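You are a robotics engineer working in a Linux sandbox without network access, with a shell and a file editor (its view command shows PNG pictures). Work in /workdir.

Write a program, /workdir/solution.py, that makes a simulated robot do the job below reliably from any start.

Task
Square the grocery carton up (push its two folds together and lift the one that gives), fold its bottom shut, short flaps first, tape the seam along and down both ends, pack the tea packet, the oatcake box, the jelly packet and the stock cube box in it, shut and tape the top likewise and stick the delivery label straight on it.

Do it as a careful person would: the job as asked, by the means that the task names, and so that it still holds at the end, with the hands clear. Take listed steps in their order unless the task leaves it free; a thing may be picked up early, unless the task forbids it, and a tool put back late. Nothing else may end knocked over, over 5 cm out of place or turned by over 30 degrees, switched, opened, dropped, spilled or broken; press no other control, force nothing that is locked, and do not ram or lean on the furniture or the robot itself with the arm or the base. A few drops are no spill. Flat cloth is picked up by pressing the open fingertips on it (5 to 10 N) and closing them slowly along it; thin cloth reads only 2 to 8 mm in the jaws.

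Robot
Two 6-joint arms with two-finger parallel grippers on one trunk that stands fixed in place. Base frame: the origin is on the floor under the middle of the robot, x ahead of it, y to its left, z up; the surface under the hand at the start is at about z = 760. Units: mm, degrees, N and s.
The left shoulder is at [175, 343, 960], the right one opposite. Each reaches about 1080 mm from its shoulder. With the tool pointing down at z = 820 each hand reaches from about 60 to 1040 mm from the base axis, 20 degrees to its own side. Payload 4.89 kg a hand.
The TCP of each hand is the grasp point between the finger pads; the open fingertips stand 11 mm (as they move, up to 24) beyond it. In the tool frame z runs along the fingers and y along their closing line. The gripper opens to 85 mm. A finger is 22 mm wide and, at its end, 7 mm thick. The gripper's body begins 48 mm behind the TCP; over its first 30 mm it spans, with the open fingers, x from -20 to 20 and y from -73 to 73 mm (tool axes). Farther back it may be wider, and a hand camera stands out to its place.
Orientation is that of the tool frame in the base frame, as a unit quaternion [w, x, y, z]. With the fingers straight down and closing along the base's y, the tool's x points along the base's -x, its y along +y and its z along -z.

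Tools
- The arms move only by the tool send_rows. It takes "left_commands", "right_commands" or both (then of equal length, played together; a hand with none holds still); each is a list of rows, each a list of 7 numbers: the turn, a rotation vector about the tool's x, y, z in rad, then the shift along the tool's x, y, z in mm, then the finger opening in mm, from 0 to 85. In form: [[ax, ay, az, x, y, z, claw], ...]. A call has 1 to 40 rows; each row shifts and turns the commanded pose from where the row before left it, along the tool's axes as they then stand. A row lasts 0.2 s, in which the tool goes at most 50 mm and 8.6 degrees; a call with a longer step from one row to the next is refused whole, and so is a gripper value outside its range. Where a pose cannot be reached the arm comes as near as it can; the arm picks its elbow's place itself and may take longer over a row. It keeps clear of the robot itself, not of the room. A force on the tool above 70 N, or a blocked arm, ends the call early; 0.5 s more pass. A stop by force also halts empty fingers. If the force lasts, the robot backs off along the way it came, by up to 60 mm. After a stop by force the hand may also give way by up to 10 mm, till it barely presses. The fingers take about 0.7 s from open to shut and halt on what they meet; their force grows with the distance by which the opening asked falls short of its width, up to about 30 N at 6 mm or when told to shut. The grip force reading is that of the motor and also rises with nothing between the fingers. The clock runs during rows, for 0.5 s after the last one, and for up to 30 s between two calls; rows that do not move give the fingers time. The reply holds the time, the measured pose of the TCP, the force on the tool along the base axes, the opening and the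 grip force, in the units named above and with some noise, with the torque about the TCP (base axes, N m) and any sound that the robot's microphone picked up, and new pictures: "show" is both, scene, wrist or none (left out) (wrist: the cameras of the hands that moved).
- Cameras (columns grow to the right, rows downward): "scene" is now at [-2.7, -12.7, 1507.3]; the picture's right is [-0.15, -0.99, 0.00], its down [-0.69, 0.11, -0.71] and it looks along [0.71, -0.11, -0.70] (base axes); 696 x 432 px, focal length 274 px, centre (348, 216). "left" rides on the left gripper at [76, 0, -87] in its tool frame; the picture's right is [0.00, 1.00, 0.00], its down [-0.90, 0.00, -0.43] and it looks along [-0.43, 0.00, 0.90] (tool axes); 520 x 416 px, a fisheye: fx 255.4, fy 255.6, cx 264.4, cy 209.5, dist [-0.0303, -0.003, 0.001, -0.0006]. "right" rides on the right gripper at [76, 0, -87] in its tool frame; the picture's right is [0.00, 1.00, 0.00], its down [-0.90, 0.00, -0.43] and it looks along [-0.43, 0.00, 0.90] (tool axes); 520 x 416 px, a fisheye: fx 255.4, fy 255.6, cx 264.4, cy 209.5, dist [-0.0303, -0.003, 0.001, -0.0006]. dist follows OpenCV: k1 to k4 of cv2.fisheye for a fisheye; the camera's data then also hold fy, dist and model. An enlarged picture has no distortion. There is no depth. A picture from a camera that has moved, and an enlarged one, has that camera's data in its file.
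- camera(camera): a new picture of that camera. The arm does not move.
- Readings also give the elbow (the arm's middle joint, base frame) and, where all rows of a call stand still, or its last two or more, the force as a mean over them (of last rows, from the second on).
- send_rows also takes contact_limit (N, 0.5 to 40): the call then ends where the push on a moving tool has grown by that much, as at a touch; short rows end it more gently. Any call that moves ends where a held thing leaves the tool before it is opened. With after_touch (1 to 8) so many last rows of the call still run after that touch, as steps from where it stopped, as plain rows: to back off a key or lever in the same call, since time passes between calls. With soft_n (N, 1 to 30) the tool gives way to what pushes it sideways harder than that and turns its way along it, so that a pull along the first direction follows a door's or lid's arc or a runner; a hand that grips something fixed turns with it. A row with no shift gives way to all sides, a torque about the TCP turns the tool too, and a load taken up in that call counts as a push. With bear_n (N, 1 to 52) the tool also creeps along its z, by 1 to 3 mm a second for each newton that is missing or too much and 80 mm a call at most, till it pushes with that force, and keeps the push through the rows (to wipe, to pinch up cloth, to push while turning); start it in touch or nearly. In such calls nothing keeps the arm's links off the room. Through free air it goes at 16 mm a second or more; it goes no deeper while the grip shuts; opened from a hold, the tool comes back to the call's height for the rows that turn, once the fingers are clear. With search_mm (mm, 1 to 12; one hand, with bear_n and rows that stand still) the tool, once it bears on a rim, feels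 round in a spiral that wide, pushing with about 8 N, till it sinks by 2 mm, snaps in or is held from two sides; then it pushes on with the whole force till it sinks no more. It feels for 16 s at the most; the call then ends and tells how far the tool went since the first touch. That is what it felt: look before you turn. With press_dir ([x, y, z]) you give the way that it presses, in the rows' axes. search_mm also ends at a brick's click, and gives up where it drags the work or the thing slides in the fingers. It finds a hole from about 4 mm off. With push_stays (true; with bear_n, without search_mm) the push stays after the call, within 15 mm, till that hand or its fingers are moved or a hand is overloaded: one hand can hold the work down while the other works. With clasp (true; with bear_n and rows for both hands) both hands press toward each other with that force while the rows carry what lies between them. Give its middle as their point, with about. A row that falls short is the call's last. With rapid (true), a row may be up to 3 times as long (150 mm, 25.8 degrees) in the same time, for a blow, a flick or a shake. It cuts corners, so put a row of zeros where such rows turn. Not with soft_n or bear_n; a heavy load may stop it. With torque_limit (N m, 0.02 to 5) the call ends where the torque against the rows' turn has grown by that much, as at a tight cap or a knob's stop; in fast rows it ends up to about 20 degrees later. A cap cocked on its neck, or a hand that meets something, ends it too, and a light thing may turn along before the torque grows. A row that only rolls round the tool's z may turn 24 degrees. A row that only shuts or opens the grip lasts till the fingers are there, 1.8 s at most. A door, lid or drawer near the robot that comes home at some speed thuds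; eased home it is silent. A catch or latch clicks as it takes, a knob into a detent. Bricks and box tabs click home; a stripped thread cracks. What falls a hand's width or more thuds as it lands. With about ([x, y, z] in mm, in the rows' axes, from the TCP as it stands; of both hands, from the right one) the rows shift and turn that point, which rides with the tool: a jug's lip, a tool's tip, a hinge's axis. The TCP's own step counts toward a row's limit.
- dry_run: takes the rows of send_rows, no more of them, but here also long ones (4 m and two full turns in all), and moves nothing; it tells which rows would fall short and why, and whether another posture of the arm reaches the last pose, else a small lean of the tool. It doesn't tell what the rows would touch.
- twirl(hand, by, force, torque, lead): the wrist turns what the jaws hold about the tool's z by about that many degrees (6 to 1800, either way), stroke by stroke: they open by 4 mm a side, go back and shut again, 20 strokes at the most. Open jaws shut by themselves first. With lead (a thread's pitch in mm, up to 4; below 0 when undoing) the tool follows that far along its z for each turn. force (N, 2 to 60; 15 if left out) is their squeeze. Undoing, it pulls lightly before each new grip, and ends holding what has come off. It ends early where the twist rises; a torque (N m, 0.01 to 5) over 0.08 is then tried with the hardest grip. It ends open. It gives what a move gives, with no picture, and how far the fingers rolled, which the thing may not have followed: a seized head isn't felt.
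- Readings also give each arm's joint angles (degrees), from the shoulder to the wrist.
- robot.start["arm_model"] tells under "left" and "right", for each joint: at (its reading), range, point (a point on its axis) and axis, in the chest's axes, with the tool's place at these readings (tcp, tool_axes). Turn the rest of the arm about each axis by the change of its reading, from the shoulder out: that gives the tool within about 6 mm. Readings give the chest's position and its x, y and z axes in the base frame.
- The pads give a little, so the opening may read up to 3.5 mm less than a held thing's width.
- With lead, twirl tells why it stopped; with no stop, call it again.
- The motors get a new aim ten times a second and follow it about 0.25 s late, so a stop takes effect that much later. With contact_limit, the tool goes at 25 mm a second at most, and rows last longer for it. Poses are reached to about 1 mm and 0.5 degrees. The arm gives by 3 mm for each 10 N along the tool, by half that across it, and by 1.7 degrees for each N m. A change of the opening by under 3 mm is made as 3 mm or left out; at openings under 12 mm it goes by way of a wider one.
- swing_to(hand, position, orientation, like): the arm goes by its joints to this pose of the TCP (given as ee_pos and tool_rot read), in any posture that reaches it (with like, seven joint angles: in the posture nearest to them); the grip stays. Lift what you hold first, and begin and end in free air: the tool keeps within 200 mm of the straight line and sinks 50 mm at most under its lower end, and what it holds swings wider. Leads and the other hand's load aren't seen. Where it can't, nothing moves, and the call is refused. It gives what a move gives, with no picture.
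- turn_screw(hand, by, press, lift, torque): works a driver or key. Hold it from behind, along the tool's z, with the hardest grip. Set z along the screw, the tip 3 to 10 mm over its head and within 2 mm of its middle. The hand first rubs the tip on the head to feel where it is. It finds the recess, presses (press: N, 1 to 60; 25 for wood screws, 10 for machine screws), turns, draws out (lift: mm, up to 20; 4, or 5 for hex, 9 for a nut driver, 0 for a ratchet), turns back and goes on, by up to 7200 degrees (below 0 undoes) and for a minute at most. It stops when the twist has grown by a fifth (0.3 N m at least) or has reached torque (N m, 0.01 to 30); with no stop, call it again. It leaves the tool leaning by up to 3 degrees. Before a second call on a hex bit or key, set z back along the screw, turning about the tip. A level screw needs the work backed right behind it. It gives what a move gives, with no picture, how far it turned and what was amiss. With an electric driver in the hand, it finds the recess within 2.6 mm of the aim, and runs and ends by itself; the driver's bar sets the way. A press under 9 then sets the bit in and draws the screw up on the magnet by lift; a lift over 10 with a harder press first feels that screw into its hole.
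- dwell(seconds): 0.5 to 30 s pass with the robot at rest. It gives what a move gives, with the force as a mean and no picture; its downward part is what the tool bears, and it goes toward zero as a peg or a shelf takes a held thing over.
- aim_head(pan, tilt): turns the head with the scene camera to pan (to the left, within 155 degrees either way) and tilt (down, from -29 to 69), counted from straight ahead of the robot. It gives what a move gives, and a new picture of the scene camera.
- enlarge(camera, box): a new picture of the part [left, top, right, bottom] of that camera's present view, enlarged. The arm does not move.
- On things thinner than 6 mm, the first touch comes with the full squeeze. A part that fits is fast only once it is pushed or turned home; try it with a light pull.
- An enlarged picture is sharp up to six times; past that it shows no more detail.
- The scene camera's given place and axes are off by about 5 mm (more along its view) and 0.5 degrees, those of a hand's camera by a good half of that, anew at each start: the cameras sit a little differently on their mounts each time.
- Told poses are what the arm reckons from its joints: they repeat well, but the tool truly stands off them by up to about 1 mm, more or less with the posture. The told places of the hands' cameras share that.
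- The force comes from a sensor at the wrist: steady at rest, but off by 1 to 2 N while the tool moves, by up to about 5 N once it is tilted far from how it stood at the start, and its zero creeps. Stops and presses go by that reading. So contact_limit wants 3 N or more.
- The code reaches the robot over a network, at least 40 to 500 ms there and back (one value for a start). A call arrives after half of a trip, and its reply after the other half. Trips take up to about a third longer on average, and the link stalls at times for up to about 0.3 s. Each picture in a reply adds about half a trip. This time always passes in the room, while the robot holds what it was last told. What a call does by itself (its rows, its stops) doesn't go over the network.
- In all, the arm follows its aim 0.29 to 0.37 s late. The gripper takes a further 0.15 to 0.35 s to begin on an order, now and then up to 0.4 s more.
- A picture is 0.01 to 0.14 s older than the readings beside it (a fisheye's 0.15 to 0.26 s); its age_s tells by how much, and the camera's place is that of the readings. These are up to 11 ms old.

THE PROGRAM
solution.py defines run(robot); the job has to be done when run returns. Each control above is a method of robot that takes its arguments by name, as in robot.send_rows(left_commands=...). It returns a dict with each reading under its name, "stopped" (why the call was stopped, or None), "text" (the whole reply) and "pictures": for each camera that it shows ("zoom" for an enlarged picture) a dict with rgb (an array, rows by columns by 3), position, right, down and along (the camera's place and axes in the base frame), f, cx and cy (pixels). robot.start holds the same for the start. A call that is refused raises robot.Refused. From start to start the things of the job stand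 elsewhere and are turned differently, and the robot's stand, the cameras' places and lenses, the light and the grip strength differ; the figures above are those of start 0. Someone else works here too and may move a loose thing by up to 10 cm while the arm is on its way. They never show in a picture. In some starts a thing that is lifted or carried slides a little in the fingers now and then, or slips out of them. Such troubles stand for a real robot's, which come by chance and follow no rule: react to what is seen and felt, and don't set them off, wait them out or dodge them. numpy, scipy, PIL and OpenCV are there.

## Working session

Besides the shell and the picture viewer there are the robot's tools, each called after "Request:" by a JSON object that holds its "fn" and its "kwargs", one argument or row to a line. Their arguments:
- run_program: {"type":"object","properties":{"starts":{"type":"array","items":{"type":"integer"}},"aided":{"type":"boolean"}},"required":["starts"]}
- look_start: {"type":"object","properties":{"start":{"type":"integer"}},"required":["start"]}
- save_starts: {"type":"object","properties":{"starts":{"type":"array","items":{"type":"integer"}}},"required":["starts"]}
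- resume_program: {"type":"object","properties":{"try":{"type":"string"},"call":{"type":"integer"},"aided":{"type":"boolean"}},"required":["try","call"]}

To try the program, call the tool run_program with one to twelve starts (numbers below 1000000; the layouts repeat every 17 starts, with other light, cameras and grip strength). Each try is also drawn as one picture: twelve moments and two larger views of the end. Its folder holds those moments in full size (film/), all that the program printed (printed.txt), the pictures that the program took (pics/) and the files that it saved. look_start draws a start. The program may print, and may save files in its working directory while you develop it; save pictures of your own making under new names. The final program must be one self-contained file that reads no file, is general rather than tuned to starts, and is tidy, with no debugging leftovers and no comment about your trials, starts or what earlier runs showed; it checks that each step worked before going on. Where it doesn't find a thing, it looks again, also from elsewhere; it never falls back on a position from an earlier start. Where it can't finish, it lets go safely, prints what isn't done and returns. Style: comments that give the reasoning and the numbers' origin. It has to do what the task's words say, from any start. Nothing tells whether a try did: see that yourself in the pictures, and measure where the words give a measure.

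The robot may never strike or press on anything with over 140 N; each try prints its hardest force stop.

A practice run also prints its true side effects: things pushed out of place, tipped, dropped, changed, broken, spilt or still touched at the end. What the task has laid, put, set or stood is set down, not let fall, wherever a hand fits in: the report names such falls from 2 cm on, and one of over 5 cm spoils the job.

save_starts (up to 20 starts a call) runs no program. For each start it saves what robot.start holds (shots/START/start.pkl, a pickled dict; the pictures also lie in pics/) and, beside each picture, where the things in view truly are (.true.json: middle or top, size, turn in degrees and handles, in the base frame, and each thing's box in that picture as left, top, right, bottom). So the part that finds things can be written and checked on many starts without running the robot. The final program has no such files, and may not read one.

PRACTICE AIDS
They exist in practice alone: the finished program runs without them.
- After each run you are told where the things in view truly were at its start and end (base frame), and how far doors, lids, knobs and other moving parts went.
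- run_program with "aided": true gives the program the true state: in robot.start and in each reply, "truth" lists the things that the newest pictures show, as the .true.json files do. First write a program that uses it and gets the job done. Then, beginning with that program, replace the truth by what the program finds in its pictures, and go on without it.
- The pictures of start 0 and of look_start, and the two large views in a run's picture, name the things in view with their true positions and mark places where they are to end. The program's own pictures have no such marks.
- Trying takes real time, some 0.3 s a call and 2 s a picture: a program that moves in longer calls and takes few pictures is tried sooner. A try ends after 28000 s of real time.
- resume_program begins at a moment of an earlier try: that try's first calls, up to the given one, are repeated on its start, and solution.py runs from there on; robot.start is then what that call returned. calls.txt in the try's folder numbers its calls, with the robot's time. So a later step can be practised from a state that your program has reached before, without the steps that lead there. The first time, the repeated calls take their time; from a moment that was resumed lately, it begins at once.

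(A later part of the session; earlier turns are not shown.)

```bash
cd /workdir; ls; ls dev runs
```

```text
__pycache__
dev
notes
pics
runs
shots
solution.py
start0
dev:
clear.py
core.py
dbg.py
eyes0.py
fake.py
geo.py
job.py
lay.py
log.sh
mk.sh
mont.py
old
ortho.py

runs:
002_start7
003_start0
004_start0
005_start0
006_start0
007_start0
008_start0
009_start0
010_start0
011_start0
012_start0
013_start0
014_start0
015_start0
016_start0
017_start0
018_start0
019_start0
020_start0
021_start0
022_start0
023_start0
024_start0
025_start0
026_start0
027_start0
028_start0
029_start0
030_start0
031_start0
```

```bash
cd /workdir/dev; cat core.py
```

```text
import math
import re

import cv2
import numpy as np
from scipy.optimize import least_squares
from scipy.spatial.transform import Rotation

HANDS = ("left", "right")
SIDE = {"left": -1.0, "right": 1.0}
UP = np.array([0.0, 0.0, 1.0])
TABLE = 760.0


class Trouble(Exception):
    """A step did not go as it should."""


class Slipped(Trouble):
    """What a hand was carrying has left it."""


# ---------------------------------------------------------------- geometry

def sin(degrees):
    return math.sin(math.radians(degrees))


def cos(degrees):
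    return math.cos(math.radians(degrees))


def vec(*a):
    return np.array(a, float)


def unit(v):
    v = np.asarray(v, float)
    return v / np.linalg.norm(v)


def turn(axis, degrees):
    return Rotation.from_rotvec(unit(axis) * math.radians(degrees)).as_matrix()


def turn_between(Ra, Rb):
    """The rotation vector, in Ra's axes, that takes Ra to Rb."""
    return Rotation.from_matrix(Ra.T @ Rb).as_rotvec()


def blend(a, b, t):
    """The pose that lies the fraction t of the way from pose a to pose b."""
    return a[0] + (b[0] - a[0]) * t, a[1] @ Rotation.from_rotvec(turn_between(a[1], b[1]) * t).as_matrix()


def shifted(pose, by):
    return (pose[0] + by, *pose[1:])


def frame(along, camera):
    """The tool orientation with the fingers along one direction and the camera as near to another side as can be."""
    z = unit(along)
    y = unit(np.cross(z, camera))
    return np.column_stack([np.cross(y, z), y, z])


def tip_reach(opening):
    """How far the fingertips stand beyond the TCP: 11 mm open, 24 mm shut, on the arc of the 57 mm finger links."""
    return 24.0 - 56.9 + math.sqrt(57.15 ** 2 - (opening / 2 - 5.2) ** 2)


class Spot:
    """A level frame on the table: u to the right, v away from the robot (at the heading), h up."""

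    def __init__(self, x, y, heading):
        self.x, self.y, self.heading = float(x), float(y), float(heading)
        self.V = vec(cos(heading), sin(heading), 0)
        self.U = np.cross(self.V, UP)
        self.axes = np.column_stack([self.U, self.V, UP])

    def at(self, u, v, h):
        return vec(self.x, self.y, TABLE) + self.axes @ vec(u, v, h)

    def local(self, point):
        return self.axes.T @ (point - self.at(0, 0, 0))

    def moved(self, u=0.0, v=0.0, by=0.0):
        return Spot(*self.at(u, v, 0)[:2], self.heading + by)

    def tip(self, point, along, camera, opening, corner=(0.0, 0.0)):
        """The pose that puts a point of the fingertips' end face (corner, in tool x and y) at a place of this frame."""
        R = self.axes @ frame(along, camera)
        return self.at(*point) - R @ vec(*corner, tip_reach(opening)), R, opening

    def __repr__(self):
        return "(%.1f, %.1f, %.1f deg)" % (self.x, self.y, self.heading)


# ---------------------------------------------------------------- arms

class Arm:
    """Forward and inverse kinematics from the model that the robot gives at the start."""

    def __init__(self, start, hand):
        model = start["arm_model"][hand]
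        chest = np.array(start["chest position"], float)
        self.live = [i for i, a in enumerate(model["axis"]) if np.linalg.norm(a) > 0.5]
        self.at = np.array(model["at"], float)[self.live]
        self.range = np.array(model["range"], float)[self.live]
        self.point = np.array(model["point"], float)[self.live] + chest
        self.axis = np.array([unit(model["axis"][i]) for i in self.live])
        self.tcp = np.array(model["tcp"], float) + chest
        self.tool = Rotation.from_matrix(np.array(model["tool_axes"], float).T).as_matrix()

    def forward(self, q):
        """The tool's place and orientation, and each joint's point and axis."""
        turns = Rotation.from_rotvec(self.axis * np.radians(q - self.at)[:, None]).as_matrix()
        R, t = np.eye(3), np.zeros(3)
        points, axes = [], []
        for p, a, Ri in zip(self.point, self.axis, turns):
            points.append(R @ p + t)
            axes.append(R @ a)
            t = t + R @ (p - Ri @ p)
            R = R @ Ri
        return R @ self.tcp + t, R @ self.tool, np.array(points), np.array(axes)

    def follow(self, pose, q):
        """The joint angles for a pose near to the posture q, or None; 300 mm weigh as much as one radian."""
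        q = np.array(q, float)
        for _ in range(60):
            p, R, points, axes = self.forward(q)
            error = np.r_[(pose[0] - p) / 300, R @ turn_between(R, pose[1])]
            if np.linalg.norm(error) < 1e-3:
                return q
            J = np.vstack([np.cross(axes, p - points).T / 300, axes.T])
            step = np.linalg.solve(J.T @ J + 1e-4 * np.eye(6), J.T @ error)
            q += np.degrees(step * min(1.0, 0.3 / np.abs(step).max()))
        return None

    def posture(self, pose):
        """The elbow-up joint angles for a pose, or None. The roll is left to the end, since only the last joint makes it."""
        q = vec(0, 30, 90, 120, 90, 0)
        p, R = self.forward(q)[:2]
        swung = Rotation.align_vectors([pose[1][:, 2]], [R[:, 2]])[0].as_matrix() @ R
        for t in np.linspace(0.2, 1, 5):
            q = self.follow(blend((p, R), (pose[0], swung), t), q)
            if q is None:
                return None
        q[5] += math.degrees(turn_between(swung, pose[1]) @ swung.T @ self.forward(q)[3][5])
        q[5] = (q[5] + 180) % 360 - 180
        return q


class Rig:
    """Moves the hands through poses (position, orientation[, opening]) given in the base frame."""

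    def __init__(self, robot):
        self.robot = robot
        self.now = robot.start
        self.arm = {h: Arm(robot.start, h) for h in HANDS}
        self.aim = {h: self.pose(h) for h in HANDS}
        self.opening = {h: min(85.0, self.width(h)) for h in HANDS}
        self.carries = {h: None for h in HANDS}
        self.heard = ""

    def pose(self, hand):
        w, x, y, z = self.now[hand + "_tool_rot"]
        return np.array(self.now[hand + "_ee_pos"], float), Rotation.from_quat([x, y, z, w]).as_matrix()

    def force(self, hand):
        return np.array(self.now[hand + "_ft_force"], float)

    def width(self, hand):
        return float(self.now[hand + "_width"])

    def settle(self, hands=HANDS):
        """Take the measured poses as the commanded ones: right in free air and after a stop."""
        for hand in hands:
            self.aim[hand] = self.pose(hand)

    def subdivide(self, paths, step, spin):
        """Each hand's poses row by row; the hands reach their n-th waypoints together."""
        last = {h: (*self.aim[h], self.opening[h]) for h in paths}
        rows = {h: [] for h in paths}
        for k in range(max(map(len, paths.values()))):
            goals = {h: (*path[min(k, len(path) - 1)], last[h][2])[:3] for h, path in paths.items()}
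            count = max(max(np.linalg.norm(goals[h][0] - last[h][0]) / step,
                            math.degrees(np.linalg.norm(turn_between(last[h][1], goals[h][1]))) / spin) for h in paths)
            count = max(1, math.ceil(count - 1e-6))
            for h in paths:
                rows[h] += [(*blend(last[h], goals[h], i / count), goals[h][2]) for i in range(1, count + 1)]
            last = goals
        return rows

    def send(self, poses, **options):
        commands = {}
        for hand, path in poses.items():
            commands[hand + "_commands"] = rows = []
            for p, R, opening in path:
                p0, R0 = self.aim[hand]
                rows.append([*turn_between(R0, R).tolist(), *(R0.T @ (p - p0)).tolist(), float(opening)])
                self.aim[hand], self.opening[hand] = (p, R), opening
        self.now = self.robot.send_rows(**commands, **options)
        self.heard += " ".join(re.findall(r"heard:.*", self.now["text"]))

    def move(self, left=(), right=(), step=45.0, spin=8.0, **options):
        """Play the hands' waypoints together. True if a touch ended the move (only with contact_limit)."""
        paths = {h: list(path) for h, path in zip(HANDS, (left, right)) if len(path)}
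        while all(paths.values()):
            poses = self.subdivide(paths, step, spin)
            self.send({h: rows[:40] for h, rows in poses.items()}, **options)
            stop, done = self.now["stopped"], 40
            if stop or "out of reach" in self.now["text"]:
                self.settle()
                if not stop:
                    raise Trouble("an arm could not reach where it had to go")
                let_go = re.search(r"row (\d+) \((left|right) hand\): the held thing left", stop)
                if not let_go:
                    if "contact_limit" in options:
                        return True
                    raise Trouble("an arm met something on its way")
                # The robot also reports this when two open fingers just lift off a surface.
                if self.carries[let_go[2]]:
                    raise Slipped("the %s slipped out of the fingers" % self.carries[let_go[2]])
                done = int(let_go[1]) - 1
            paths = {h: rows[done:] for h, rows in poses.items()}
        return False

    def route(self, hand, waypoints):
        """Straight lines through the waypoints, with the turns that the joints would make, so that none runs out."""
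        arm, path = self.arm[hand], []
        last, q0 = self.aim[hand], np.array(self.now[hand + "_joint angles"], float)[arm.live]
        for goal in waypoints:
            q1 = arm.posture(goal)
            if q1 is None:
                raise Trouble("a place is out of the %s arm's reach" % hand)
            for t in (0.25, 0.5, 0.75):
                path.append((last[0] + (goal[0] - last[0]) * t, arm.forward(q0 + (q1 - q0) * t)[1], *goal[2:]))
            path.append(goal)
            last, q0 = goal, q1
        return path

    def travel(self, left=(), right=(), **options):
        """A move through free air, which ends at rest."""
        ways = {h: way for h, way in zip(HANDS, (left, right)) if len(way)}
        self.settle(ways)
        return self.move(**{h: self.route(h, way) + [way[-1]] for h, way in ways.items()}, **options)

    def together(self, pairs, **options):
        left, right = zip(*pairs)
        return self.move(left=left, right=right, **options)

    def here(self, hand, by=(0, 0, 0), opening=None):
        """The hand's commanded pose, shifted."""
        return self.aim[hand][0] + by, self.aim[hand][1], self.opening[hand] if opening is None else opening

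    def grip(self, **openings):
        """Set the fingers and wait for them: they start up to 0.75 s late."""
        self.move(**{h: [self.here(h, opening=o)] * 4 for h, o in openings.items()})

    def touch(self, hand, by, limit=4.0, step=2.0):
        """Feel along a line. How far the hand went until it touched, or None."""
        start = self.pose(hand)[0]
        if self.move(**{hand: [self.here(hand, by)]}, step=step, contact_limit=limit):
            return float((self.pose(hand)[0] - start) @ unit(by))
        return None
```

```bash
cd /workdir/dev; cat job.py
```

```text
# ---------------------------------------------------------------- the job

LENGTH, WIDTH, WALL, FLAP, BOARD = 240.0, 170.0, 101.0, 86.0, 3.5
END, FLANK = LENGTH / 2 + BOARD, WIDTH / 2 + BOARD
MIDDLE = {"bottom": WALL / 2 + FLAP - 0.5, "top": WALL / 2 + BOARD / 2}
FINGER = 11.0
ROLLER = 12.5
GUN_GRIP = vec(-178, 33, 5)
GUN_HEIGHT = 29.0
GUN_TO_TOOL = np.diag([1.0, -1.0, -1.0])
GOODS = {"tea packet": (110, 52, 40), "oatcake box": (115, 50, 40), "jelly packet": (85, 54, 28), "stock cube box": (75, 48, 26)}
STACK = {"tea packet": -52.0, "oatcake box": -52.0, "jelly packet": 62.0, "stock cube box": 62.0}
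BASE = Spot(0, 0, 0)


class Job(Eyes):
    def steps(self):
        return [("look round", self.survey),
                ("open the carton", self.open_tube),
                ("square the carton", self.overbend),
                ("stand it bottom up", self.stand_bottom_up),
                ("fold the bottom flaps", lambda: self.fold_flaps("bottom")),
                ("tape the bottom", lambda: self.tape("bottom")),
                ("turn it upright", self.turn_upright),
                *[("pack the " + name, lambda name=name: self.pack(name)) for name in GOODS],
                ("fold the top flaps", lambda: self.fold_flaps("top")),
                ("tape the top", lambda: self.tape("top")),
                ("stick the label on", self.stick_label)]

    def home(self, hand):
        return BASE.tip((SIDE[hand] * 400, 560, 330), -UP, (0, -1, 0), 85)

    def rest(self, *hands):
        self.travel(**{h: [self.home(h)] for h in hands})

    def survey(self):
        self.travel(**{h: [self.here(h, UP * max(0, 1090 - self.aim[h][0][2])), self.home(h)] for h in HANDS})
        self.find_goods()
        self.find_flat()
        middle = self.carton.at(WIDTH / 2, 0, 0)
        self.work = Spot(middle[0] - 45, middle[1] * 0.4 - 10, 28)

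    # ------------------------------------------------------------ squaring

    def open_tube(self):
        row = np.mean([self.carton.local(s.at(0, 0, 0))[0] for s in self.goods.values()])
        lack = row + 85 + 38 + LENGTH / 2
        if lack > 2:
            self.slide_flat(lack)
            self.find_flat()
        c = self.carton

        def stop(u, h=0.0, lean=7.0):
            return c.tip((u - 2 * FINGER * cos(lean), -20, h), (sin(lean), 0, -cos(lean)), (-1, 0, 0), 40, (FINGER, 0))

        def push(u, h=0.0):
            return c.tip((u, -20, h + 2 * FINGER * sin(25)), (-sin(25), 0, -cos(25)), (-1, 0, 0), 40, (FINGER, 0))

        left, right = -LENGTH / 2 - 6, LENGTH / 2 + WIDTH + 8
        self.travel(left=[stop(left, 200), stop(left, 30)], right=[push(right, 200), push(right, 30)])
        self.settle()
        self.move(left=[stop(left, 18)] * 2, right=[push(right, 18)] * 2)
        for hand in HANDS:
            went = self.touch(hand, -UP * 22, 3)
            if went is None or went < 15.5:
                raise Trouble("a finger did not reach the table beside the carton's fold")
        if self.touch("right", -c.U * 30, 5) is None:
            raise Trouble("the fingers did not find the carton's folds")
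        left_at, right_at = self.aim["left"][0] - stop(0)[0], self.aim["right"][0] - push(0)[0]

        def folds(angle):
            shift = min(90.0, WIDTH * (1 - cos(angle)))
            squeeze = np.interp(angle, [12, 30], [9.5, 2])
            lean = np.interp(angle, [20, 50, 95], [7, 12, 35])
            rise = WIDTH * (sin(angle) - sin(2)) + np.interp(angle, [2, 10], [0, 3])
            return (shifted(stop(shift, 0, lean), left_at),
                    shifted(push(shift - squeeze - WIDTH * (1 - cos(angle)), rise), right_at))

        self.together([folds(2)] * 3)
        for angles in (np.arange(3, 21), np.arange(24, 101, 4)):
            if self.together([folds(a) for a in angles], step=10, contact_limit=20):
                raise Trouble("the carton did not give")
        arc = [self.here("right", WIDTH * (c.U * (cos(a) - cos(100)) + UP * (sin(a) - sin(100)))) for a in range(96, 47, -4)]
        self.move(right=arc, step=12)
        self.move(right=[self.here("right", c.U * 35 - UP * 10)], step=4)
        self.move(left=[self.here("left", -c.U * 10), self.here("left", -c.U * 20 + UP * 200)], right=[self.here("right", c.U * 10), self.here("right", c.U * 10 + UP * 120)])
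        self.carton, self.skew = c.moved(u=90 - 6), 35.0

    def slide_flat(self, by):
        c = self.carton
        poses = [c.tip((u, 0, 30), -UP, (0, -1, 0), 60) for u in (-70, 230)]
        self.travel(left=[shifted(poses[0], UP * 150), poses[0]], right=[shifted(poses[1], UP * 150), poses[1]])
        for hand in HANDS:
            if self.touch(hand, -UP * 30, 4, 3) is None:
                raise Trouble("the flat carton is not under the fingers")
        press = -UP * 3
        self.together([[self.here(h, d) for h in HANDS] for d in [press] * 2 + [press + c.U * (by + 1)] * 3 + [c.U * by + UP * 10]], step=6)
        self.together([[self.here(h, UP * 150) for h in HANDS]])
        self.carton = c.moved(u=by)

    def overbend(self):
        self.find_lying()
        c = self.carton

        def pin(v, h):
            return c.tip((20, v, h), (0, sin(50), -cos(50)), (0, -1, 0), 50, (FINGER, 0))

        def wall(angle, gap=0.0):
            if angle < 90:
                u, h = WIDTH * cos(angle) + BOARD * sin(angle), WIDTH * sin(angle) - 20
            else:
                u, h = 150 * cos(angle) + BOARD * sin(angle), 150 * sin(angle) - BOARD * cos(angle)
            return c.tip((LENGTH / 2 + u + gap, 0, BOARD + h), -UP, (-1, 0, 0), 50, (FINGER, 0))

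        end = -WALL / 2 - FLAP
        self.travel(left=[pin(end - 65, 150), pin(end - 30, 12)], right=[shifted(wall(self.skew, 25), UP * 150), wall(self.skew, 25)])
        self.move(left=[pin(end + 9, 12)] * 2)
        if self.touch("left", -UP * 15) is None:
            raise Trouble("the fingers did not find the flap to hold the carton by")
        self.move(left=[self.here("left", -UP * 5)] * 2)
        self.move(right=[wall(a) for a in np.linspace(self.skew, 126, 18)], step=12)
        self.move(right=[wall(a) for a in (130, 134, 138, 140, 140, 140)], step=4)
        self.move(right=[wall(a) for a in np.linspace(130, 56, 16)], step=12)
        self.move(left=[self.here("left", UP * 25), self.here("left", UP * 40 - c.V * 80), self.here("left", UP * 250 - c.V * 80)],
                  right=[self.here("right", c.U * 20), self.here("right", c.U * 40 + UP * 80), self.here("right", c.U * 40 + UP * 160)])
        self.skew = 82.0

    # ------------------------------------------------------------ turning it over

    def carry_over(self, hold, start, goal, lift):
        """Lift the carton, tip its near side up by a quarter turn and lower it till it stands."""
        (a, low_a), (b, low_b) = start, goal

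        def between(t, h):
            spot = Spot(a.x + (b.x - a.x) * t, a.y + (b.y - a.y) * t, a.heading + (b.heading - a.heading) * t)
            return hold(spot.at(0, 0, h), spot.axes @ turn((1, 0, 0), -90 * t))

        self.together([between(0, lift)], step=15)
        self.together([between(t, lift) for t in np.linspace(0, 1, 19)[1:]])
        self.together([between(1, low_b + 12)] * 2, step=15)
        if not self.together([between(1, low_b - 8)], step=2, contact_limit=4):
            raise Trouble("the carton did not come to stand on the table")

    def stand_bottom_up(self):
        self.find_lying()
        c, skew = self.carton, self.skew

        def pinch(middle, axes, skew=90.0, back=0.0, opening=0.0):
            along, out = vec(cos(skew), 0, sin(skew)), vec(sin(skew), 0, -cos(skew))
            R = axes @ frame((0, 1, 0), -along)
            return [(middle + axes @ (SIDE[h] * (vec(LENGTH / 2, 0, 0) + out * BOARD / 2) + along * 22 - vec(0, 122 + back, 0)), R, opening)
                    for h in HANDS]

        middle = c.at(WIDTH / 2 * cos(skew), 0, BOARD + WIDTH / 2 * sin(skew))
        before = pinch(middle, c.axes, skew, 50, 44)
        above = [(p + UP * 150, turn(c.U, -35) @ R, o) for p, R, o in before]
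        self.travel(left=[above[0], before[0]], right=[above[1], before[1]])
        self.settle()
        if self.together([pinch(middle, c.axes, skew, 0, 44)], step=5, contact_limit=8):
            raise Trouble("a finger met the edge of a flap")
        self.grip(left=0, right=0)
        if not all(1.5 < self.width(h) < 6 for h in HANDS):
            raise Trouble("a short flap is not between the fingers")
        self.carries = dict.fromkeys(HANDS, "carton")
        self.together([pinch(middle + UP * 30, c.axes, skew), pinch(middle + UP * 50, c.axes)], step=10)
        self.carry_over(pinch, (Spot(*middle[:2], c.heading), FLANK), (self.work, MIDDLE["bottom"]), 180)
        self.carries = dict.fromkeys(HANDS)
        self.grip(left=40, right=40)
        self.together([[self.here(h, UP * 60) for h in HANDS]])
        self.carton = self.work

    def clasp_and_tip(self, start, goal, slant):
        c, height = start

        def clasp(middle, axes, reach):
            poses = []
            for hand in HANDS:
                out = vec(SIDE[hand], 0, 0)
                R = axes @ frame(vec(0, sin(slant), -cos(slant)) * cos(30) - out * sin(30), out)
                poses.append((middle + axes @ out * reach - R @ vec(-FINGER, 0, tip_reach(70)), R, 70))
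            return poses

        middle = c.at(0, 0, height)
        beside = clasp(middle, c.axes, END + 15)
        above = [(p + UP * 170 + SIDE[h] * c.U * 20, turn(c.U, 40 - slant) @ R, o) for h, (p, R, o) in zip(HANDS, beside)]
        self.travel(left=[above[0], beside[0]], right=[above[1], beside[1]])
        self.settle()
        if not self.together([clasp(middle, c.axes, END - 8)], step=2, contact_limit=4):
            raise Trouble("the carton is not between the hands")
        apart = (self.aim["right"][0] - beside[1][0] - self.aim["left"][0] + beside[0][0]) @ c.U
        reach = END + 15 + apart / 2 - 2.5
        self.together([clasp(middle, c.axes, reach)] * 3, step=2)
        self.carry_over(lambda at, axes: clasp(at, axes, reach), start, goal, 180)
        self.together([[self.here(h, SIDE[h] * goal[0].U * 15) for h in HANDS]] * 2, step=5)
        self.together([[self.here(h, SIDE[h] * goal[0].U * 30 + UP * 170) for h in HANDS]])
        self.carton = goal[0]

    def turn_upright(self):
        self.find_box("bottom", "shut")
        lying = Spot(self.work.x + 55, self.work.y - 20, 0)
        self.clasp_and_tip((self.carton, MIDDLE["bottom"]), (lying, FLANK), 70)
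        self.clasp_and_tip((lying, FLANK), (self.work, MIDDLE["top"]), 85)

    # ------------------------------------------------------------ folding

    def fold_flaps(self, end):
        self.find_box(end, "open")
        c, rim = self.carton, MIDDLE[end] + WALL / 2

        def against(out, aside, angle, far, along, camera, opening=0.0, gap=0.0):
            """A fingertip on the outer face of the flap on the side `out`, `far` from its crease."""
            out, R = vec(*out, 0), frame(along, camera)
            crease = out * (vec(END, FLANK, 0) - BOARD / 2) + np.abs(np.cross(out, UP)) * aside + UP * (rim - BOARD * abs(out[0]))
            up, normal = UP * cos(angle) - out * sin(angle), out * cos(angle) + UP * sin(angle)
            half = BOARD if opening else 2 * BOARD
            clear = BOARD / 2 + gap + FINGER * abs(normal @ R[:, 0]) + half * abs(normal @ R[:, 1])
            finger = (opening / 2 + BOARD) * np.sign(out @ R[:, 1]) if opening else 0.0
            return c.tip(crease + up * far + normal * clear, along, camera, opening, (0, finger))

        def shorts(angle, gap=0.0):
            lead = min(angle * 1.45, 95.0)
            return (against((-1, 0), 45, lead, 64, (sin(25), 0, -cos(25)), (-1, 0, 0), gap=gap),
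                    against((1, 0), -48, angle, np.interp(angle, [60, 90], [68, 75.75]), (0, -sin(10), -cos(10)), (0, -1, 0), 85, gap))

        def long(hand, angle, gap=0.0):
            side = SIDE[hand]
            return against((0, -side), side * 55, angle, np.interp(angle, [0, 60], [74, 58]), (-side * sin(30), 0, -cos(30)), (0, -1, 0), gap=gap)

        left, right = shorts(0, 15)
        self.travel(left=[shifted(left, UP * 70), left], right=[shifted(right, UP * 50), right])
        self.settle()
        if self.together([shorts(a) for a in np.arange(0, 93, 4)], step=5, contact_limit=16):
            raise Trouble("the short flaps jammed")
        self.move(left=[self.here("left", UP * 20), self.here("left", UP * 115 - c.U * 30)], step=20)
        for hand in HANDS:
            outside = long(hand, 0, 15)
            self.travel(**{hand: [shifted(outside, UP * 50), outside]})
            if self.move(**{hand: [long(hand, a) for a in np.arange(0, 97, 6)]}, step=5, contact_limit=18):
                raise Trouble("a long flap jammed")
            if hand == "left":
                self.move(right=[self.here("right", UP * 20), self.here("right", UP * 120 + c.U * 20)], step=20)
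        self.together([[long(h, a) for h in HANDS] for a in np.arange(90, 29, -10)], step=12)
        self.together([[self.here(h, UP * 60 + SIDE[h] * c.U * 80) for h in HANDS]])

    # ------------------------------------------------------------ taping

    def gun_pose(self, place, axes):
        offset, tilt = self.gun_in_hand
        R = axes @ tilt.T
        return place - R @ offset, R, 0.0

    def take_gun(self):
        self.find_gun()
        gun = self.gun
        axes = np.column_stack([gun.V, -gun.U, UP])
        place, R = gun.at(0, 0, GUN_HEIGHT) + axes @ GUN_GRIP, axes @ GUN_TO_TOOL
        R = turn(UP, max(0.0, self.arm["right"].posture((place, R))[5] % 360 - 171)) @ R
        self.travel(right=[(place + UP * 200, R, 50), (place + UP * 45, R, 50)])
        self.settle(["right"])
        if self.move(right=[(place, R, 50)], step=5, contact_limit=8):
            raise Trouble("the fingers met the tape gun")
        self.grip(right=0)
        if not 17 < self.width("right") < 26:
            raise Trouble("the tape gun's handle is not between the fingers")
        self.carries["right"] = "tape gun"
        self.gun_in_hand = -GUN_TO_TOOL @ GUN_GRIP, GUN_TO_TOOL
        axes = R @ GUN_TO_TOOL
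        self.gun_rest = place - axes @ GUN_GRIP, axes
        self.move(right=[self.here("right", UP * 30)], step=6)
        self.move(right=[self.here("right", UP * 270)], step=25)

    def return_gun(self):
        place, axes = self.gun_rest
        self.travel(right=[self.gun_pose(place + UP * 300, axes)])
        self.measure_gun()
        self.travel(right=[self.gun_pose(place + UP * 20, axes)], step=25)
        if self.touch("right", -UP * 30, 7) is None:
            raise Trouble("the tape gun did not come to lie on the table")
        self.carries["right"] = None
        self.grip(right=50)
        self.move(right=[self.here("right", UP * 250)])

    def tape(self, end):
        self.find_box(end, "ajar")
        c, top = self.carton, MIDDLE[end] + WALL / 2 + BOARD / 2
        self.rest("left")
        self.take_gun()

        def gun(u, h, tilt):
            nose = c.U * sin(tilt) - UP * cos(tilt)
            return self.gun_pose(c.at(u, 0, h), np.column_stack([nose, np.cross(nose, c.V), -c.V]))

        def hold(h):
            return c.tip((-85, 0, h), (sin(25), 0, -cos(25)), (-1, 0, 0), 66, (FINGER, 0))

        wall, low = END + ROLLER, top - 56
        self.travel(right=[gun(wall + 40, top + 90, -48), gun(wall + 12, low, -48)], step=30)
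        self.measure_gun()
        self.travel(left=[hold(top + 110), hold(top + 65)])
        self.move(left=[hold(top - 9)] * 2, step=6)
        self.heard = ""
        self.move(right=[gun(wall + 6, low, -48)] + [gun(wall - 3, low, -48)] * 3, step=3)
        self.move(right=[gun(wall - 3, top - 3, -48)], step=4)
        corner = [(ROLLER + np.interp(a, [0, 30], [-3, 2]), a) for a in range(0, 91, 10)]
        self.move(right=[gun(END - 1 + r * cos(a), top + r * sin(a), -48 + a * 0.53) for r, a in corner], step=4)
        self.move(right=[gun(110, top + ROLLER + 1.5, 0)] + [gun(110, top + ROLLER - 3.5, 0)] * 2, step=4)
        self.move(right=[gun(10, top + ROLLER - 3.5, 0)], step=6)
        self.move(left=[self.here("left", UP * 30), self.here("left", UP * 60 - c.U * 60)], step=15)
        aside = c.tip((-85, 68, top + 25), (0.8, -0.9, -1), UP, 0)
        wait = shifted(aside, c.V * 40 + UP * 60 - c.U * 120)
        self.travel(left=[shifted(self.home("left"), UP * 60)])
        self.move(right=[gun(-112, top + ROLLER - 3.5, 0)], step=6)
        self.move(right=[gun(-112, top + ROLLER - 3.5, t) for t in range(0, 53, 4)])
        self.travel(left=[wait, aside])
        self.move(left=[self.here("left", -UP * 25)] * 2, step=5)
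        corner = [(ROLLER + np.interp(a, [0, 30, 90], [-3.5, 1, 0]), a) for a in range(0, 91, 10)]
        self.move(right=[gun(-END - r * sin(a), top - 2 + r * cos(a), 52) for r, a in corner], step=4)
        self.move(right=[gun(-wall + 3, top - 8, 52)] * 2, step=4)
        self.move(right=[gun(-wall + 3, low, 52)] * 2, step=4)
        self.move(right=[gun(-wall - 20, low, 52), gun(-wall - 75, low + 80, 52)], step=10)
        self.move(left=[self.here("left", UP * 25)], step=10)
        self.travel(left=[wait, shifted(self.home("left"), UP * 60)])
        self.travel(right=[gun(-wall - 40, top + 60, 40), gun(0, top + 60, 0), gun(wall + 40, top + 90, -48)])
        self.return_gun()

    # ------------------------------------------------------------ packing

    def pack(self, name):
        self.find_box("top", "open")
        self.rest("right")
        c, (_, wide, high), u = self.carton, GOODS[name], STACK[name]
        inward = -np.sign(u)
        self.find_good(name)
        good = self.goods[name]
        depth, offset = 19.0, 12.0 * inward
        above = good.tip((offset, 0, 4 + high + 25), -UP, (inward, 0, 0), wide + 18)
        self.travel(left=[shifted(above, UP * 120), above])
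        if self.touch("left", -UP * (25 + depth), 8, 5) is not None:
            raise Trouble("the fingers met the " + name)
        self.grip(left=wide - 4)
        self.carries["left"] = name
        self.move(left=[self.here("left", UP * 40)], step=10)
        floor = 2 * BOARD + sum(GOODS[n][2] for n in self.packed if STACK[n] == u)
        over = c.tip((u + offset, 0, MIDDLE["top"] + WALL / 2 + FLAP + 25 + high - depth), -UP, (inward, 0, 0), wide - 4)
        self.travel(left=[self.here("left", UP * (over[0][2] - self.aim["left"][0][2])), over], step=30)
        down = over[0][2] - tip_reach(wide) - (TABLE + floor + high - depth)
        went = self.touch("left", -UP * (down + 8), 4, 5)
        if went is None or went < down - 8:
            raise Trouble("the %s did not go down into the carton" % name)
        self.carries["left"] = None
        self.grip(left=wide + 12)
        self.move(left=[(over[0], over[1])], step=25)
        self.packed.append(name)
        self.rest("left")

    def stick_label(self):
        pass
```

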